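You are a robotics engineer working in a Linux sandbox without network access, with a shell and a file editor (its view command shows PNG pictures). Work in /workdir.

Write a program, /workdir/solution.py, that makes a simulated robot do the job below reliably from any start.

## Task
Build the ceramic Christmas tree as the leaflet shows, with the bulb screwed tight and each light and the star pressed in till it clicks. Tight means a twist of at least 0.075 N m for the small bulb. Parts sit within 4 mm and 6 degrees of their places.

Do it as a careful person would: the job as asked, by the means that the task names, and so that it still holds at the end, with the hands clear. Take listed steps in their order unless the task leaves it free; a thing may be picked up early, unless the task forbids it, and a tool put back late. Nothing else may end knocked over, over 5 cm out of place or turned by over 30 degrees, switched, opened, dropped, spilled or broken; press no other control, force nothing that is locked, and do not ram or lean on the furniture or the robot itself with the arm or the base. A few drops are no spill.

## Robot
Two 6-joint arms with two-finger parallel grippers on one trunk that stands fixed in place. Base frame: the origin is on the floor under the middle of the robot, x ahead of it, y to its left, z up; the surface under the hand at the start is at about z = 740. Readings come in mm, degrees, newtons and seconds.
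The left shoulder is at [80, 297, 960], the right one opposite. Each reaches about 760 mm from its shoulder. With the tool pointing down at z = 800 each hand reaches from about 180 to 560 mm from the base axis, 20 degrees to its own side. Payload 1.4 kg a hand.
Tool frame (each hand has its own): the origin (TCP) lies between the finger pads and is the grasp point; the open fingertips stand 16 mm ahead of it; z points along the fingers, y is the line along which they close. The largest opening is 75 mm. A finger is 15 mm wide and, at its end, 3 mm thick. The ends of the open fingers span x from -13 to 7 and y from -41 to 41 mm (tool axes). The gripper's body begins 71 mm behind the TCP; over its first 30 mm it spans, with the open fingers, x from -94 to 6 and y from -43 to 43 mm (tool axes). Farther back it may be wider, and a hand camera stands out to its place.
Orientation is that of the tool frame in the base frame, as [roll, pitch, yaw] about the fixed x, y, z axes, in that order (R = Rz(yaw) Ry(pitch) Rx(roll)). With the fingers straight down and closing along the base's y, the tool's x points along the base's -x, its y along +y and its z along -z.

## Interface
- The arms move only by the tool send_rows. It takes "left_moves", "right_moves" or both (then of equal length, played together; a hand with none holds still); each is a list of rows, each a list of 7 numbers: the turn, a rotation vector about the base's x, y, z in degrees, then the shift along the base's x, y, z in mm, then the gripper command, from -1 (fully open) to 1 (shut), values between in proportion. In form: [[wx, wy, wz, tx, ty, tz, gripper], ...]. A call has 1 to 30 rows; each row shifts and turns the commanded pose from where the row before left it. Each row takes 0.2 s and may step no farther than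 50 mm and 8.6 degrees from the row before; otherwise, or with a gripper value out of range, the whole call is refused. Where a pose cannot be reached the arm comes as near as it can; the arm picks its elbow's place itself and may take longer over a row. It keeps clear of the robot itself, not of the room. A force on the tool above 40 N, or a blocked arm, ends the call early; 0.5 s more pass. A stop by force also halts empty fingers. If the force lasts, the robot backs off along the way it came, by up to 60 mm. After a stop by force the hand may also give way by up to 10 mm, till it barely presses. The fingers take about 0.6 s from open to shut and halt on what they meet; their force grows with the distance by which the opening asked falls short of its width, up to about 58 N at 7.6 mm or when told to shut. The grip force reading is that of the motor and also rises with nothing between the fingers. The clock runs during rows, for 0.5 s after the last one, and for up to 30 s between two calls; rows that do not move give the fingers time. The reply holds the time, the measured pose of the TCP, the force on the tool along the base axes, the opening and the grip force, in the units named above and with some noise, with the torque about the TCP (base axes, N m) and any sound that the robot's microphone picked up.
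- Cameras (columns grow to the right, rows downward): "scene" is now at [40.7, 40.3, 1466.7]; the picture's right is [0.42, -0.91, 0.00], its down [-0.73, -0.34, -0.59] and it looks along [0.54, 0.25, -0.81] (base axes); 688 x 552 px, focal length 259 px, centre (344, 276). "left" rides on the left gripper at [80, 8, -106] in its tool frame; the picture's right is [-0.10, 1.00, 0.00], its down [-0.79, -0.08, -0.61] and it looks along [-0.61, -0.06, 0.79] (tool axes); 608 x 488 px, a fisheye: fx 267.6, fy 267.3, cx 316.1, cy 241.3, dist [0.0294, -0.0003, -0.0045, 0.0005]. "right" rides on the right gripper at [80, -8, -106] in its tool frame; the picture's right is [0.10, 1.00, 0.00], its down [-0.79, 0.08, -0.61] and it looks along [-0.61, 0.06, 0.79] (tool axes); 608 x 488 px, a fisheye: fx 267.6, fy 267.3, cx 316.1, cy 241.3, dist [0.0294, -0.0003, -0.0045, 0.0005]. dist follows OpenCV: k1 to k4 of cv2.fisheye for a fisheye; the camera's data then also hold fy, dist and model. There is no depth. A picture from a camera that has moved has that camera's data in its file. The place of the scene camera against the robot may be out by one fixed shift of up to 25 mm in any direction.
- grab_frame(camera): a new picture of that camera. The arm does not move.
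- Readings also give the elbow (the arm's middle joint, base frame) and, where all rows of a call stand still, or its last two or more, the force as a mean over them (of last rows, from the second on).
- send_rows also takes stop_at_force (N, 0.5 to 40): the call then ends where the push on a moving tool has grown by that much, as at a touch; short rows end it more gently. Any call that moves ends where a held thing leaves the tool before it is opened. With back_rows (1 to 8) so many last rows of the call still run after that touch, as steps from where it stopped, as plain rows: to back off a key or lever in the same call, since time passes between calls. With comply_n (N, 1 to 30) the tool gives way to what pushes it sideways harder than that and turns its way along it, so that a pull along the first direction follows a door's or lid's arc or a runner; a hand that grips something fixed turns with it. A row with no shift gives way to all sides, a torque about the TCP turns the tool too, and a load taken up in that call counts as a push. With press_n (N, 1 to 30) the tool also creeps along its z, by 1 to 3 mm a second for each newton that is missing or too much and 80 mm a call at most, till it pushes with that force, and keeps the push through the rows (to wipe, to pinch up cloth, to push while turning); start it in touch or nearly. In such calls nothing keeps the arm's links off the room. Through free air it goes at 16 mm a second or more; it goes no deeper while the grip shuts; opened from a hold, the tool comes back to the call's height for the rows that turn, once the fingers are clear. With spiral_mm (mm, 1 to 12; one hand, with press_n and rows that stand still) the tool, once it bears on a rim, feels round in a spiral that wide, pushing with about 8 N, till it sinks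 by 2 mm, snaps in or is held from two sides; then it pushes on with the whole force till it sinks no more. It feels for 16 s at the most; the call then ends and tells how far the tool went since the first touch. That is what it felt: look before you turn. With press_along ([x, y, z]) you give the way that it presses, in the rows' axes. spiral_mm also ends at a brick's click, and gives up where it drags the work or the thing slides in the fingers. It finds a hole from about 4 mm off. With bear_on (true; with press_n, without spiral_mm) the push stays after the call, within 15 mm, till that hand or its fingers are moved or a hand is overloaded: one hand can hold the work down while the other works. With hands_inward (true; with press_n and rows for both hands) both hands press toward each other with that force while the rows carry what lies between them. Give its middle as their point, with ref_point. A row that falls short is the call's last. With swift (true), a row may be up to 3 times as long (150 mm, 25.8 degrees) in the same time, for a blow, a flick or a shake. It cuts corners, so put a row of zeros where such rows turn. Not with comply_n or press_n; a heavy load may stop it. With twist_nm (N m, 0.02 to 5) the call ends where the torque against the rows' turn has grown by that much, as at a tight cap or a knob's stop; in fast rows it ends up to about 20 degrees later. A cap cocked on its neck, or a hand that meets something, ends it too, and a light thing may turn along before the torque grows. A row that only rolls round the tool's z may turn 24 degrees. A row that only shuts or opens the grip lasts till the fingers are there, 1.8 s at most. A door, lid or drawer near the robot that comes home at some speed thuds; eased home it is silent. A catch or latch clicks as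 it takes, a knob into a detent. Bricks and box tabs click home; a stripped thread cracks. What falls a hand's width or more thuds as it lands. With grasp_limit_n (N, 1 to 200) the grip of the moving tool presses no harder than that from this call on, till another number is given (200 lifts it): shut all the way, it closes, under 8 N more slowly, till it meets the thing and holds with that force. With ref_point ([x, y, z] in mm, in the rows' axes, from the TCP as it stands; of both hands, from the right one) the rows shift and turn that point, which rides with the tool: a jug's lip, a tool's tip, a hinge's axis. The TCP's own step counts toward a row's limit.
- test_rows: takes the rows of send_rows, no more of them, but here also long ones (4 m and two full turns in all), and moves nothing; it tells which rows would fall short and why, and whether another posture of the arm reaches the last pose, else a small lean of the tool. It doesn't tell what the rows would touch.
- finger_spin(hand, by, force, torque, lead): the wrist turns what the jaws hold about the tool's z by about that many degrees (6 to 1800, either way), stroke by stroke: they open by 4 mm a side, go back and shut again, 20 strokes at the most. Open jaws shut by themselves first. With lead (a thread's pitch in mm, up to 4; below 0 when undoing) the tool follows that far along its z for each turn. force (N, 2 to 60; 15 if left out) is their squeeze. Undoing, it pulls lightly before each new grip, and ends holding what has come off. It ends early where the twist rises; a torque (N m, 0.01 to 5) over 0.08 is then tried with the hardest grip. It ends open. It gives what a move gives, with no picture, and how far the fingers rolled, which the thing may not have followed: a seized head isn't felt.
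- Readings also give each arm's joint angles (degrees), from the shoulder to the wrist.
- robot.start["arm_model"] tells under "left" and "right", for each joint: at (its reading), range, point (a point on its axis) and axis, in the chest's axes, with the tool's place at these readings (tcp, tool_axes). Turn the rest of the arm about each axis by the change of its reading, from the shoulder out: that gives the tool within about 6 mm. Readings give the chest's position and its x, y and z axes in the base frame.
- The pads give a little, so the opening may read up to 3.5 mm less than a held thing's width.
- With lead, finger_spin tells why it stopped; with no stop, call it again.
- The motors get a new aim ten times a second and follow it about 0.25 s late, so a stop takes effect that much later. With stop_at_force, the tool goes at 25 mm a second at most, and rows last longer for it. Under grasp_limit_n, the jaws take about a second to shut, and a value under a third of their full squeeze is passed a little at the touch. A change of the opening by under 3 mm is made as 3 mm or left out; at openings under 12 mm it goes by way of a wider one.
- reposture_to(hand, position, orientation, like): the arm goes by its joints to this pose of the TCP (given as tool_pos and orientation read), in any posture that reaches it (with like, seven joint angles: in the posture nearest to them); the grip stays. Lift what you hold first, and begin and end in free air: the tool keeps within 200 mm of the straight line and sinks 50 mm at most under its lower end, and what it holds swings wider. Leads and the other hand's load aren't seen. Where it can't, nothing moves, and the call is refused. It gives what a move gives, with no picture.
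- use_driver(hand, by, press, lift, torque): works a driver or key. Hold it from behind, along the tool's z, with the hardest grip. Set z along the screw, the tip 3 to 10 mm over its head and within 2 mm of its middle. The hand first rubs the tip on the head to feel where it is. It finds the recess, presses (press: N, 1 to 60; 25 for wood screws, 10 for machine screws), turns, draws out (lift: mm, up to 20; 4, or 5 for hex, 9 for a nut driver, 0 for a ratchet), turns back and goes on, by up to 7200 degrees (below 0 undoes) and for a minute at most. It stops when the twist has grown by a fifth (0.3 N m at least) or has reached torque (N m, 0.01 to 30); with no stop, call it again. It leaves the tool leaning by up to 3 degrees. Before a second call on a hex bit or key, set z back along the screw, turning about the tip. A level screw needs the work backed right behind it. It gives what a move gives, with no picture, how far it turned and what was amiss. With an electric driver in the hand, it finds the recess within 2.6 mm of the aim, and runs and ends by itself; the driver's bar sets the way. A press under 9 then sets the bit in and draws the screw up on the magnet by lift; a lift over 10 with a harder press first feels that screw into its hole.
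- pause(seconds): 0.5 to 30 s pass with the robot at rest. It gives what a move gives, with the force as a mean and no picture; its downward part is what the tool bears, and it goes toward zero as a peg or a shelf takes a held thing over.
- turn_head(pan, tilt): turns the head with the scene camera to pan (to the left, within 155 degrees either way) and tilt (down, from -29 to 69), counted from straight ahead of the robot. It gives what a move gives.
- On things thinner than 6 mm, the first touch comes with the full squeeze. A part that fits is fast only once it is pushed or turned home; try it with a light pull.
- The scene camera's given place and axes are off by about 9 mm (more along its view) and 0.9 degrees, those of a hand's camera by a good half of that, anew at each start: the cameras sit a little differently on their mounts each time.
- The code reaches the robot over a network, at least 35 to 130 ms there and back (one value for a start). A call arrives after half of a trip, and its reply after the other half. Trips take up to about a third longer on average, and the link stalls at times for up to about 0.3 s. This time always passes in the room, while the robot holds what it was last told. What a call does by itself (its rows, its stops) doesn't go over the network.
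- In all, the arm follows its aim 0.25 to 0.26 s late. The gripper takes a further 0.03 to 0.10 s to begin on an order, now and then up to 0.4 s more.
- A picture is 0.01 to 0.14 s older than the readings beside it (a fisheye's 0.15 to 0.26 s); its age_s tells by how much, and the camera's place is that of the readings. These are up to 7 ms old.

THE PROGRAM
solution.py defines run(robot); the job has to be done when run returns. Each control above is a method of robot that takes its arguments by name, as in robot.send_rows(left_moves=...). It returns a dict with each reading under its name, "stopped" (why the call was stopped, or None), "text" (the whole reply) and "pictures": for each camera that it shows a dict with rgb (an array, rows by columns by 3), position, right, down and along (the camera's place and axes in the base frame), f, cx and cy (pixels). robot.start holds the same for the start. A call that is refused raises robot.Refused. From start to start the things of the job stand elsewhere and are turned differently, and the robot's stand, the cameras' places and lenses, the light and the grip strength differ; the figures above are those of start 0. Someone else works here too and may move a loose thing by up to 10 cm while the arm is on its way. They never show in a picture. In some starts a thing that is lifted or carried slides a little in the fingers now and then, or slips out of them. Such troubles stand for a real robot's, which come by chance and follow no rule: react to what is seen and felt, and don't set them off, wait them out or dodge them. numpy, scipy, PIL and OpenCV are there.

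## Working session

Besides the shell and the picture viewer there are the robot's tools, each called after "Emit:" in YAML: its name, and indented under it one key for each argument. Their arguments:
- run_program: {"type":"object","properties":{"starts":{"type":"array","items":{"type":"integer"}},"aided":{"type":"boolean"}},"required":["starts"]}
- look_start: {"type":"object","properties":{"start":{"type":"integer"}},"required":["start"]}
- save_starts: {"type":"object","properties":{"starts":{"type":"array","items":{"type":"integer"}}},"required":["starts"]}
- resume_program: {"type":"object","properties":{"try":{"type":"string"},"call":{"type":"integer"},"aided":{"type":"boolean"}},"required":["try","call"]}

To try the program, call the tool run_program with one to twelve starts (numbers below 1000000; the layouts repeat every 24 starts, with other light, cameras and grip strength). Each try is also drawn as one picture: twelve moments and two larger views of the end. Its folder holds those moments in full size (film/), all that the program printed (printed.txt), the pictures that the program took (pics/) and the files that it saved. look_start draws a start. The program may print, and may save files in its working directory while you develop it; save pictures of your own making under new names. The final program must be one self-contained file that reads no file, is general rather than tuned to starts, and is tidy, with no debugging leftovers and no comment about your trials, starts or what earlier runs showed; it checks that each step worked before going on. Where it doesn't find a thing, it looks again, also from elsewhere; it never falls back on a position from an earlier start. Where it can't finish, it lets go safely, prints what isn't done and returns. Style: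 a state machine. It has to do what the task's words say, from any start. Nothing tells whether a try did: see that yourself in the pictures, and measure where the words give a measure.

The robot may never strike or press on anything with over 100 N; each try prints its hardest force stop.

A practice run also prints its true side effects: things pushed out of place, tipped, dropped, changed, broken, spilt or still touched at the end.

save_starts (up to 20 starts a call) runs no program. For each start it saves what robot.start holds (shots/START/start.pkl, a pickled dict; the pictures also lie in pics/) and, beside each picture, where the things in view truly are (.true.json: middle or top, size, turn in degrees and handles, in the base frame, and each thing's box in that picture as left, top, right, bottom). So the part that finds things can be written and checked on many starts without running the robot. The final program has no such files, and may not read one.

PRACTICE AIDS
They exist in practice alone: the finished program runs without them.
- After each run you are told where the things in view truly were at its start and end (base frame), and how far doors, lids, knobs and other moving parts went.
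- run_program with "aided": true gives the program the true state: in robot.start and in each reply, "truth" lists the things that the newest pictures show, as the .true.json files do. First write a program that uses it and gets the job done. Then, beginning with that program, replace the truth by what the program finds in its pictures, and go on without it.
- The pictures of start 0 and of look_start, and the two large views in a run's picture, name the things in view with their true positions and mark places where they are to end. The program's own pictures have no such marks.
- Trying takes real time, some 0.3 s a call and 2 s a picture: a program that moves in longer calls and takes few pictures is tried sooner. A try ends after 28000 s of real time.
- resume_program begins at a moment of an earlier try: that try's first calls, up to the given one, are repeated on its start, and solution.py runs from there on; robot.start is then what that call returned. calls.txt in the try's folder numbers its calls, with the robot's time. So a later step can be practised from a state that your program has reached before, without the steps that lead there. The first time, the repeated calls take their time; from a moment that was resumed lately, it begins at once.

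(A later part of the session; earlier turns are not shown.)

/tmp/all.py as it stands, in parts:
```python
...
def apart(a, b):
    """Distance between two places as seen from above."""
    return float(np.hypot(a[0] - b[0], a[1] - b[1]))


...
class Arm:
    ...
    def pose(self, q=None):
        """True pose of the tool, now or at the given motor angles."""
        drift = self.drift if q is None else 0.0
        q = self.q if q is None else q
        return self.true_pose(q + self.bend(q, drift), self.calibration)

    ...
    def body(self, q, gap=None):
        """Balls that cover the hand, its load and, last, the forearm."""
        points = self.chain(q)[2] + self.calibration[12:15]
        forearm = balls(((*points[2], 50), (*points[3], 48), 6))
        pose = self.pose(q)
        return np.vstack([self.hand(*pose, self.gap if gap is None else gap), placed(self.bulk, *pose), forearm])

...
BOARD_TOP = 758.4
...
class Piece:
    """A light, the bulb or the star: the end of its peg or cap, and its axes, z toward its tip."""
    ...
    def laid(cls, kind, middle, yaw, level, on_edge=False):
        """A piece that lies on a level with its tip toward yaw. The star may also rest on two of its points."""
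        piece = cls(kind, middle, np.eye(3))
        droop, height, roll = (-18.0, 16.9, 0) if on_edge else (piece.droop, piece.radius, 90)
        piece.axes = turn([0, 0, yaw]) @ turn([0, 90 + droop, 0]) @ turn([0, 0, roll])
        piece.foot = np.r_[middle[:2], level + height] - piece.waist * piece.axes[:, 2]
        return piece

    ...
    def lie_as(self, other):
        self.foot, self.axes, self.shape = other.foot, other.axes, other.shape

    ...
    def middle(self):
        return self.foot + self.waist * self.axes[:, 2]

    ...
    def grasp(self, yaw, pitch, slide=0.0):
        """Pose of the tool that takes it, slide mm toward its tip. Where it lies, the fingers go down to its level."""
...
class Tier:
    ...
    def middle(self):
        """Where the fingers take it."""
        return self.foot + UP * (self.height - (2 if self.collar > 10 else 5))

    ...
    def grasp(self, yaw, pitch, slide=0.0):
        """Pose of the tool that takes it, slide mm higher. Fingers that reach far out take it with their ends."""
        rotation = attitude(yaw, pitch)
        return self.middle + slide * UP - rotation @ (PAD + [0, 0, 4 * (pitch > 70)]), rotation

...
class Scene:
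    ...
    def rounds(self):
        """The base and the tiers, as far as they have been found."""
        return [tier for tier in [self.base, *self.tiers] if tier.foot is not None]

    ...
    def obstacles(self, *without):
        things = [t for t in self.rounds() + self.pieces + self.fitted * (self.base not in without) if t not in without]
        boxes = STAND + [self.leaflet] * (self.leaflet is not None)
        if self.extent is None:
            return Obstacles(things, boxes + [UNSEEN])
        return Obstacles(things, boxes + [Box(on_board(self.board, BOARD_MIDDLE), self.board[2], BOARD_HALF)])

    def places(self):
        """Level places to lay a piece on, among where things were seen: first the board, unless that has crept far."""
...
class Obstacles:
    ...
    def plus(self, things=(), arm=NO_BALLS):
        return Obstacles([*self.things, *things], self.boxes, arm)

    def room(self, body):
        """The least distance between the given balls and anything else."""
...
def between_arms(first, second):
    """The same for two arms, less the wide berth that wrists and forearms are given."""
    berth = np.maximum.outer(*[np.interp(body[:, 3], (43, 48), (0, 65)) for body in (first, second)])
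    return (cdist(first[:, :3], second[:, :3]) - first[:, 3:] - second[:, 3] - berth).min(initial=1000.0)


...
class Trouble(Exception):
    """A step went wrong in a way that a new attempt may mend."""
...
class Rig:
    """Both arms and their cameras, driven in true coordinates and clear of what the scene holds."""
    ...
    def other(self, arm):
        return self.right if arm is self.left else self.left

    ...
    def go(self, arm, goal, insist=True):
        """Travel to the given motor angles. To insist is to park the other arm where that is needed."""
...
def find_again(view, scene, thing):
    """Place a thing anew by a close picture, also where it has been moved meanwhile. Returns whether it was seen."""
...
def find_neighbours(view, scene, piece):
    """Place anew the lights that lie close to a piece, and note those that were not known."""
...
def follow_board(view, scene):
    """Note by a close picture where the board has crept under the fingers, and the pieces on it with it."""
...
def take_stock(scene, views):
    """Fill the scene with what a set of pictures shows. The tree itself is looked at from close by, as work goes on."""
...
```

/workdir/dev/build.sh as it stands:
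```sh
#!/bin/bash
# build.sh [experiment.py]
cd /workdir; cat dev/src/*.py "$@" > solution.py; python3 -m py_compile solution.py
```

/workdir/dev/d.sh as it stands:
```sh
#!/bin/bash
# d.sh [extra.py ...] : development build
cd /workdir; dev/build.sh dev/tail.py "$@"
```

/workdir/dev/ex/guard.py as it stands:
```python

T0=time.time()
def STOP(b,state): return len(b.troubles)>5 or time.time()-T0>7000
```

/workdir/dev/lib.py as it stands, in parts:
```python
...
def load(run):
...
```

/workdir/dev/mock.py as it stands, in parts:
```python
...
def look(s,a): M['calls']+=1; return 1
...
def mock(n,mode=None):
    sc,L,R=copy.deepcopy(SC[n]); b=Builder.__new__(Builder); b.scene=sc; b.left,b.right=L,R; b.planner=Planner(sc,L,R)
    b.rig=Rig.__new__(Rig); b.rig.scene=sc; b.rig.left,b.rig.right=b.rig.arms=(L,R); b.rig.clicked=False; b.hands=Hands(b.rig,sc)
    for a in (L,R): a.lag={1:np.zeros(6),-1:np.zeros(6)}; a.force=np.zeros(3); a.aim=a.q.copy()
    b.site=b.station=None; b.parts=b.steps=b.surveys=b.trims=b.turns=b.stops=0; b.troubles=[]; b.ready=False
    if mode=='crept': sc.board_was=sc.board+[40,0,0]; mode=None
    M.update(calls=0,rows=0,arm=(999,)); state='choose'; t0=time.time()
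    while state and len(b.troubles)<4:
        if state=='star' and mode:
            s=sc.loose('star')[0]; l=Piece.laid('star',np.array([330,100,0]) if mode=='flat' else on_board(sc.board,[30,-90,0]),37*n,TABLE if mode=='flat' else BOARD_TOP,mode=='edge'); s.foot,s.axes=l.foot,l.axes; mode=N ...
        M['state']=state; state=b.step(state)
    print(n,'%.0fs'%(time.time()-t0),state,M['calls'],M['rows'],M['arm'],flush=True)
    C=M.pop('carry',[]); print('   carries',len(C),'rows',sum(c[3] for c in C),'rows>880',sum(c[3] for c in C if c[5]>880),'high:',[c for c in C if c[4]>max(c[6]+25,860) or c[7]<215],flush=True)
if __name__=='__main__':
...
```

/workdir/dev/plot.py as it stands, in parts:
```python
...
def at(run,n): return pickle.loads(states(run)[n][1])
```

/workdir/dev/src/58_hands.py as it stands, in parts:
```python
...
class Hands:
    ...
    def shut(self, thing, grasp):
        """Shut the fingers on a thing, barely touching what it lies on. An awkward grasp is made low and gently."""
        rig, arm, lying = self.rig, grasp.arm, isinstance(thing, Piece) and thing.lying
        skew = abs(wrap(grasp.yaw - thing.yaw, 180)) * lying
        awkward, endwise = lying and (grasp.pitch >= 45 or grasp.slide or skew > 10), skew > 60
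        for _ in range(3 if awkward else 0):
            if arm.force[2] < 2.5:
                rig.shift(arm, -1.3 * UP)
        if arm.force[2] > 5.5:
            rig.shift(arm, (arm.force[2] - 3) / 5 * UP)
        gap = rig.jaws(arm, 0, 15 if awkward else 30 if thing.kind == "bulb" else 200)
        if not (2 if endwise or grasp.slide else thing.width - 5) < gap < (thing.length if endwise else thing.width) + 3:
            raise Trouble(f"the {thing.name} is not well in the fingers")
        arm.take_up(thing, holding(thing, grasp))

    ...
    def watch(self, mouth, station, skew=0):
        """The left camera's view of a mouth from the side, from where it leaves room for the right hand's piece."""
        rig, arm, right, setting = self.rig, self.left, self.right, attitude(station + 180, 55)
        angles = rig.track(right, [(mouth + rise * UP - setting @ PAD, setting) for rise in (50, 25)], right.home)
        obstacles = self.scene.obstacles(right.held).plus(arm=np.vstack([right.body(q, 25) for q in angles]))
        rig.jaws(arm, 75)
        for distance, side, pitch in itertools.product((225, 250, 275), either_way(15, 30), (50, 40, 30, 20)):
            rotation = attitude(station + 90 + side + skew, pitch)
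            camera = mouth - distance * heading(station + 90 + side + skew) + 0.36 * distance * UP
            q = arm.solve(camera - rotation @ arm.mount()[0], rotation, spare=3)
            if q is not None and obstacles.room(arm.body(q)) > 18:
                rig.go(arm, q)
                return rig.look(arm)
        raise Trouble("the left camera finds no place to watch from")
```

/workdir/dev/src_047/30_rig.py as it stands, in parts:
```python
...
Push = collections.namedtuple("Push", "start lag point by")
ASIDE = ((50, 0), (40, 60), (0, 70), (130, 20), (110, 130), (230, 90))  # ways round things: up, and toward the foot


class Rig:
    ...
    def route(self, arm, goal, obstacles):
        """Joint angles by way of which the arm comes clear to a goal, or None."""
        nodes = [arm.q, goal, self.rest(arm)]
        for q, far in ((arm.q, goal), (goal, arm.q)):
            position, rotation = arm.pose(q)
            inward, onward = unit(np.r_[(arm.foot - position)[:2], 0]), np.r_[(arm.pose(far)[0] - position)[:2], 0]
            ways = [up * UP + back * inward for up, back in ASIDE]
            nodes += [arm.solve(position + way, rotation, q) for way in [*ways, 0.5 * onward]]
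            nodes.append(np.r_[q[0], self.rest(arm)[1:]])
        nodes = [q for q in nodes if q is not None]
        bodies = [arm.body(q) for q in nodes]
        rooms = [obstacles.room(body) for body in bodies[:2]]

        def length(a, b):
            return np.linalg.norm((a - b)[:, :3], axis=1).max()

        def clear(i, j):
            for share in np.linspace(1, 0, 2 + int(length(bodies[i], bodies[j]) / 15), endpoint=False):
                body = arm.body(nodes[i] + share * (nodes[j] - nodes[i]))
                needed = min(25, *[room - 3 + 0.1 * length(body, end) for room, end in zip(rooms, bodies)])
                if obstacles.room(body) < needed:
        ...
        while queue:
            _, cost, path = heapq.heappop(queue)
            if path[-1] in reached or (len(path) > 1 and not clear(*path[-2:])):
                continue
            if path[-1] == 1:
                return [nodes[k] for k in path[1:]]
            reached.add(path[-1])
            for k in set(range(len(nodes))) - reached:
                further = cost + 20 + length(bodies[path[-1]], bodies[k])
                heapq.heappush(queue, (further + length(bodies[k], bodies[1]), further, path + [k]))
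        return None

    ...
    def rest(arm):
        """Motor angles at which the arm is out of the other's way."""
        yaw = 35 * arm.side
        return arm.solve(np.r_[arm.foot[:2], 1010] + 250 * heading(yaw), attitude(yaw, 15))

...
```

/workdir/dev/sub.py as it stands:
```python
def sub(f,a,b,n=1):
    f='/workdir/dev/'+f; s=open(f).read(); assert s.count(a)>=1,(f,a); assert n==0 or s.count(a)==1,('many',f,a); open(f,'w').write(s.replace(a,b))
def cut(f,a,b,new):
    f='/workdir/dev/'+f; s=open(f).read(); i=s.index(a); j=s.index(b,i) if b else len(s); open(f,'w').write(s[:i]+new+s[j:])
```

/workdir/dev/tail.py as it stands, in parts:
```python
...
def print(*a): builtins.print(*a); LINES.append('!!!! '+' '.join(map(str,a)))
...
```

```bash
cd /workdir/dev; cat > t.py <<'EOF'
from sub import *
sub('src/30_rig.py','''ASIDE = ((50, 0), (40, 60), (0, 70), (130, 20), (110, 130), (230, 90))  # ways round things: up, and toward the foot
''','''# Ways round things: up, and toward the arm's foot. What may slip from the fingers has more low ways to choose from.
ASIDE = ((50, 0), (40, 60), (0, 70), (130, 20), (110, 130), (230, 90))
LOW_ASIDE = ((25, 0), (20, 40), (75, 0), (70, 70), (25, 120), (100, 60), (165, 60))
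''')
sub('src/30_rig.py','''        nodes = [arm.q, goal, self.rest(arm)]
''','''        nodes, loaded = [arm.q, goal, self.rest(arm)], isinstance(arm.held, Piece)
''')
sub('src/30_rig.py','''for up, back in ASIDE]''','''for up, back in ASIDE + LOW_ASIDE * loaded]''')
sub('src/30_rig.py','''                further = cost + 20 + length(bodies[path[-1]], bodies[k])
''','''                further = cost + 20 + length(bodies[path[-1]], bodies[k]) + 3 * loaded * max(heights[k] - level, 0)
''')
sub('src/30_rig.py','''        rooms = [obstacles.room(body) for body in bodies[:2]]
''','''        rooms, heights = [obstacles.room(body) for body in bodies[:2]], [arm.pose(q)[0][2] for q in nodes]
        level = max(heights[:2])
''')
sub('mock.py',"'high:',[c for c in C if c[4]>max(c[6]+25,860) or c[7]<215]","'mean peak',round(np.mean([c[4] for c in C])),'high:',[c for c in C if c[4]>max(c[6]+25,895) or c[7]<225]")
EOF
python3 t.py; (python3 mock.py 20 21 22 23 0 1 > /tmp/a.txt 2>&1 & python3 mock.py 2 3 4 5 6 7 > /tmp/b.txt 2>&1; wait); cat /tmp/a.txt /tmp/b.txt | tr -d "'" | grep -v "is built" | cut -c1-420
```

```text
set_bulb: the hand with the bulb is in the others way
20 71s None 717 4824 (-2, light, right)
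   carries 49 rows 839 rows>880 17 mean peak 854 high: [(red, right, light, 25, 912, 843, 842, 339)]
21 65s None 664 4371 (-2, light, right)
   carries 46 rows 864 rows>880 147 mean peak 859 high: [(blue, left, present, 34, 1050, 933, 820, 351)]
22 43s None 722 4990 (-2, light, right)
   carries 49 rows 926 rows>880 104 mean peak 848 high: [(red, left, present, 26, 898, 878, 822, 380)]
23 45s None 685 4401 (-2, light, right)
   carries 49 rows 844 rows>880 111 mean peak 851 high: [(bulb, right, set_bulb, 27, 910, 848, 840, 301)]
0 48s None 684 4413 (-2, light, right)
   carries 47 rows 741 rows>880 56 mean peak 854 high: [(bulb, right, set_bulb, 29, 909, 851, 839, 386)]
1 43s None 689 4632 (-2, light, right)
   carries 45 rows 792 rows>880 127 mean peak 855 high: [(bulb, right, set_bulb, 26, 909, 846, 839, 402), (yellow, left, present, 35, 905, 870, 822, 229)]
2 46s None 681 4396 (-2, light, right)
   carries 46 rows 825 rows>880 104 mean peak 858 high: [(bulb, right, set_bulb, 27, 909, 854, 839, 428), (red, right, light, 22, 912, 850, 842, 366), (red, left, present, 25, 904, 864, 821, 366), (blue, left, present, 30, 912, 868, 822, 255)]
3 44s None 654 4240 (-2, light, right)
   carries 43 rows 810 rows>880 118 mean peak 856 high: []
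4 43s None 680 4540 (-2, light, right)
   carries 49 rows 884 rows>880 135 mean peak 853 high: [(blue, left, clear, 24, 803, 798, 803, 224), (bulb, right, set_bulb, 25, 909, 845, 839, 353), (red, right, light, 31, 942, 903, 842, 227)]
5 50s None 665 4454 (-2, light, right)
   carries 47 rows 868 rows>880 66 mean peak 859 high: [(bulb, right, set_bulb, 31, 896, 850, 840, 364), (yellow, left, present, 41, 897, 832, 820, 345), (blue, left, present, 28, 1032, 920, 822, 328)]
6 44s None 692 4543 (-2, light, right)
   carries 46 rows 790 rows>880 118 mean peak 852 high: []
7 54s None 640 4150 (-2, light, right)
   carries 43 rows 773 rows>880 37 mean peak 857 high: [(red, right, light, 23, 913, 851, 843, 345), (red, right, light, 21, 913, 849, 843, 345)]
```

```bash
cd /workdir/dev; awk 'length>120 {print FILENAME": "FNR}' src/*.py; grep -n "def route" -A40 src/30_rig.py
```

```text
src/58_hands.py: 102
176:    def route(self, arm, goal, obstacles):
177-        """Joint angles by way of which the arm comes clear to a goal, or None."""
178-        nodes, loaded = [arm.q, goal, self.rest(arm)], isinstance(arm.held, Piece)
179-        for q, far in ((arm.q, goal), (goal, arm.q)):
180-            position, rotation = arm.pose(q)
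181-            inward, onward = unit(np.r_[(arm.foot - position)[:2], 0]), np.r_[(arm.pose(far)[0] - position)[:2], 0]
182-            ways = [up * UP + back * inward for up, back in ASIDE + LOW_ASIDE * loaded]
183-            nodes += [arm.solve(position + way, rotation, q) for way in [*ways, 0.5 * onward]]
184-            nodes.append(np.r_[q[0], self.rest(arm)[1:]])
185-        nodes = [q for q in nodes if q is not None]
186-        bodies = [arm.body(q) for q in nodes]
187-        rooms, heights = [obstacles.room(body) for body in bodies[:2]], [arm.pose(q)[0][2] for q in nodes]
188-        level = max(heights[:2])
189-
190-        def length(a, b):
191-            return np.linalg.norm((a - b)[:, :3], axis=1).max()
192-
193-        def clear(i, j):
194-            for share in np.linspace(1, 0, 2 + int(length(bodies[i], bodies[j]) / 15), endpoint=False):
195-                body = arm.body(nodes[i] + share * (nodes[j] - nodes[i]))
196-                needed = min(25, *[room - 3 + 0.1 * length(body, end) for room, end in zip(rooms, bodies)])
197-                if obstacles.room(body) < needed:
198-                    return False
199-            return True
200-
201-        queue, reached = [(0.0, 0.0, [0])], set()
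202-        while queue:
203-            _, cost, path = heapq.heappop(queue)
204-            if path[-1] in reached or (len(path) > 1 and not clear(*path[-2:])):
205-                continue
206-            if path[-1] == 1:
207-                return [nodes[k] for k in path[1:]]
208-            reached.add(path[-1])
209-            for k in set(range(len(nodes))) - reached:
210-                further = cost + 20 + length(bodies[path[-1]], bodies[k]) + 3 * loaded * max(heights[k] - level, 0)
211-                heapq.heappush(queue, (further + length(bodies[k], bodies[1]), further, path + [k]))
212-        return None
213-
214-    @staticmethod
215-    def rest(arm):
216-        """Motor angles at which the arm is out of the other's way."""
```

```bash
cd /workdir/dev; cat > t.py <<'EOF'
from sub import *
sub('src/58_hands.py','''        if not (2 if endwise or grasp.slide else thing.width - 5) < gap < (thing.length if endwise else thing.width) + 3:
''','''        least, most = 2 if endwise or grasp.slide else thing.width - 5, (thing.length if endwise else thing.width) + 3
        if not least < gap < most:
''')
sub('src/58_hands.py','''        obstacles = self.scene.obstacles(right.held).plus(arm=np.vstack([right.body(q, 25) for q in angles]))
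''','''        angles += [right.q] * (right.held is not None)
        obstacles = self.scene.obstacles(right.held).plus(arm=np.vstack([right.body(q, 25) for q in angles]))
''')
sub('src/58_hands.py','''                rig.go(arm, q)
                return rig.look(arm)
        raise Trouble("the left camera''','''                rig.go(arm, q, insist=right.held is None)
                return rig.look(arm)
        raise Trouble("the left camera''')
EOF
python3 t.py; (python3 mock.py 20 8 9:crept 10 11:crept 12 > /tmp/a.txt 2>&1 & python3 mock.py 13 14:crept 15 16:flat 17 18:edge > /tmp/b.txt 2>&1; wait); cat /tmp/a.txt /tmp/b.txt | tr -d "'" | cut -c1-300
```

```text
The tree is built.
20 51s None 675 4506 (-2, light, right)
   carries 47 rows 801 rows>880 17 mean peak 854 high: [(red, right, light, 25, 912, 843, 842, 339)]
The tree is built.
8 40s None 678 4478 (-2, light, right)
   carries 44 rows 836 rows>880 144 mean peak 858 high: [(bulb, right, set_bulb, 31, 909, 842, 839, 426), (blue, left, present, 36, 1049, 940, 819, 352)]
The tree is built.
9 42s None 666 4391 (-2, light, right)
   carries 43 rows 971 rows>880 142 mean peak 854 high: [(red, right, light, 34, 902, 843, 845, 317), (red, right, light, 34, 902, 843, 845, 317), (red, right, light, 34, 902, 843, 845, 317), (red, right, light, 34, 902, 843, 845, 317), (blue, left, present, 27, 950, 904, 820, 387)]
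The tree is built.
10 45s None 661 4407 (-2, light, right)
   carries 41 rows 748 rows>880 54 mean peak 857 high: []
The tree is built.
11 46s None 644 4101 (-2, light, right)
   carries 45 rows 857 rows>880 45 mean peak 856 high: [(bulb, right, set_bulb, 34, 901, 851, 840, 251), (red, right, light, 30, 901, 846, 845, 251), (red, right, light, 25, 932, 867, 842, 254), (red, right, light, 30, 901, 846, 845, 251)]
present: the left arm finds no clear way
The tree is built.
12 35s None 729 4870 (-2, light, right)
   carries 49 rows 858 rows>880 85 mean peak 850 high: []
The tree is built.
13 42s None 705 4731 (-2, light, right)
   carries 44 rows 761 rows>880 140 mean peak 856 high: [(blue, left, present, 34, 1027, 932, 820, 315)]
The tree is built.
14 41s None 681 4562 (-2, light, right)
   carries 43 rows 762 rows>880 44 mean peak 850 high: []
The tree is built.
15 45s None 782 5211 (-2, light, right)
   carries 53 rows 951 rows>880 128 mean peak 844 high: [(bulb, right, set_bulb, 30, 909, 849, 839, 390)]
The tree is built.
16 46s None 703 4928 (-2, light, right)
   carries 49 rows 914 rows>880 61 mean peak 852 high: [(bulb, right, set_bulb, 31, 896, 849, 839, 372), (red, left, present, 23, 913, 852, 803, 297)]
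The tree is built.
17 37s None 730 4875 (-2, light, right)
   carries 49 rows 852 rows>880 85 mean peak 848 high: []
The tree is built.
18 43s None 696 4600 (-2, light, right)
   carries 51 rows 946 rows>880 45 mean peak 852 high: [(bulb, right, set_bulb, 27, 909, 848, 839, 408), (blue, left, present, 43, 928, 853, 821, 364)]
```

```bash
cd /workdir/dev; cat > t.py <<'EOF'
import mock
from mock import *
_route=Rig.route
def route(s,arm,goal,ob):
    r=_route(s,arm,goal,ob)
    if r is None:
        o=s.other(arm); print('none',arm.name,arm.held and arm.held.kind,arm.pose()[0],arm.pose(goal)[0],'q',arm.q,goal,'room',ob.room(arm.body(arm.q)),ob.room(arm.body(goal)),'arms',between_arms(arm.body(goal),o.body(o.q)),o.pose()[0],[t.foot for t in s.scene.rounds()])
    return r
Rig.route=route
mock(12)
EOF
python3 t.py | cut -c1-600
```

```text
none left None [472.35 180.43 938.  ] [584.78  78.11 801.65] q [ 16.2   22.79  86.76  44.93  80.15 -23.25] [ 30.31  70.84  34.91  55.53 122.55  62.41] room 21.770907768808684 18.809465844949422 arms 357.29986977546287 [ 265.   -443.13 1010.01] [array([472.8 , 180.85, 740.  ]), array([472.8 , 180.85, 775.  ]), array([472.8 , 180.85, 833.  ]), array([615.44, 656.7 , 738.02])]
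none left None [472.35 180.43 938.  ] [584.78  78.11 801.65] q [ 16.2   22.79  86.76  44.93  80.15 -23.25] [ 30.31  70.84  34.91  55.53 122.55  62.41] room 21.770907768808684 18.809465844949422 arms 357.29986977546287 [ 265.   -443.13 1010.01] [array([472.8 , 180.85, 740.  ]), array([472.8 , 180.85, 775.  ]), array([472.8 , 180.85, 833.  ]), array([615.44, 656.7 , 738.02])]
present: the left arm finds no clear way
The tree is built.
12 36s None 729 4870 (-2, 'light', 'right')
   carries 49 rows 858 rows>880 85 mean peak 850 high: []
```

```bash
cd /workdir/dev; rm -rf src_048; cp -r src src_048; ./d.sh dev/ex/guard.py; awk 'length>120 {print FILENAME": "FNR}' src/*.py; python3 -m pyflakes src/*.py 2>/dev/null | head -3; cat > t.py <<'EOF'
# smoke test of the new look-based helpers on recorded pictures
from plot import *
b,V,S=load('047_start200'); sc=at('047_start200',max(k for k in S if k!='end' and k<=290)).scene
v=V.at(294); p=min(sc.pieces,key=lambda p:apart(p.middle,[455,-16])); p.lie_as(Piece.laid('red',np.array([458,-15.7,0]),-54,BOARD_TOP))
print(sc.board); follow_board(v,sc); print(sc.board,find_again(v,sc,p),p.middle); find_neighbours(v,sc,p); print(len(sc.pieces),len(sc.places()))
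take_stock(sc,[V[i] for i in range(20,30)]); print([(q.kind[0],q.middle[:2].round()) for q in sc.pieces])
EOF
python3 t.py
```

```text
[400.86   7.07  -0.43]
[401.35   5.32  -0.59] True [455.48 -16.15 764.25]
16 115
[('s', array([522., -30.])), ('b', array([432.,  70.])), ('r', array([293., -47.])), ('r', array([ 616., -111.])), ('r', array([ 304., -255.])), ('y', array([606., -25.])), ('r', array([ 347., -189.])), ('y', array([352., 218.])), ('b', array([333., 152.])), ('r', array([296., 122.])), ('b', array([646., 256.])), ('y', array([300.,  72.])), ('y', array([392., 157.])), ('r', array([421., 236.])), ('b', array([365.,  77.]))]
```

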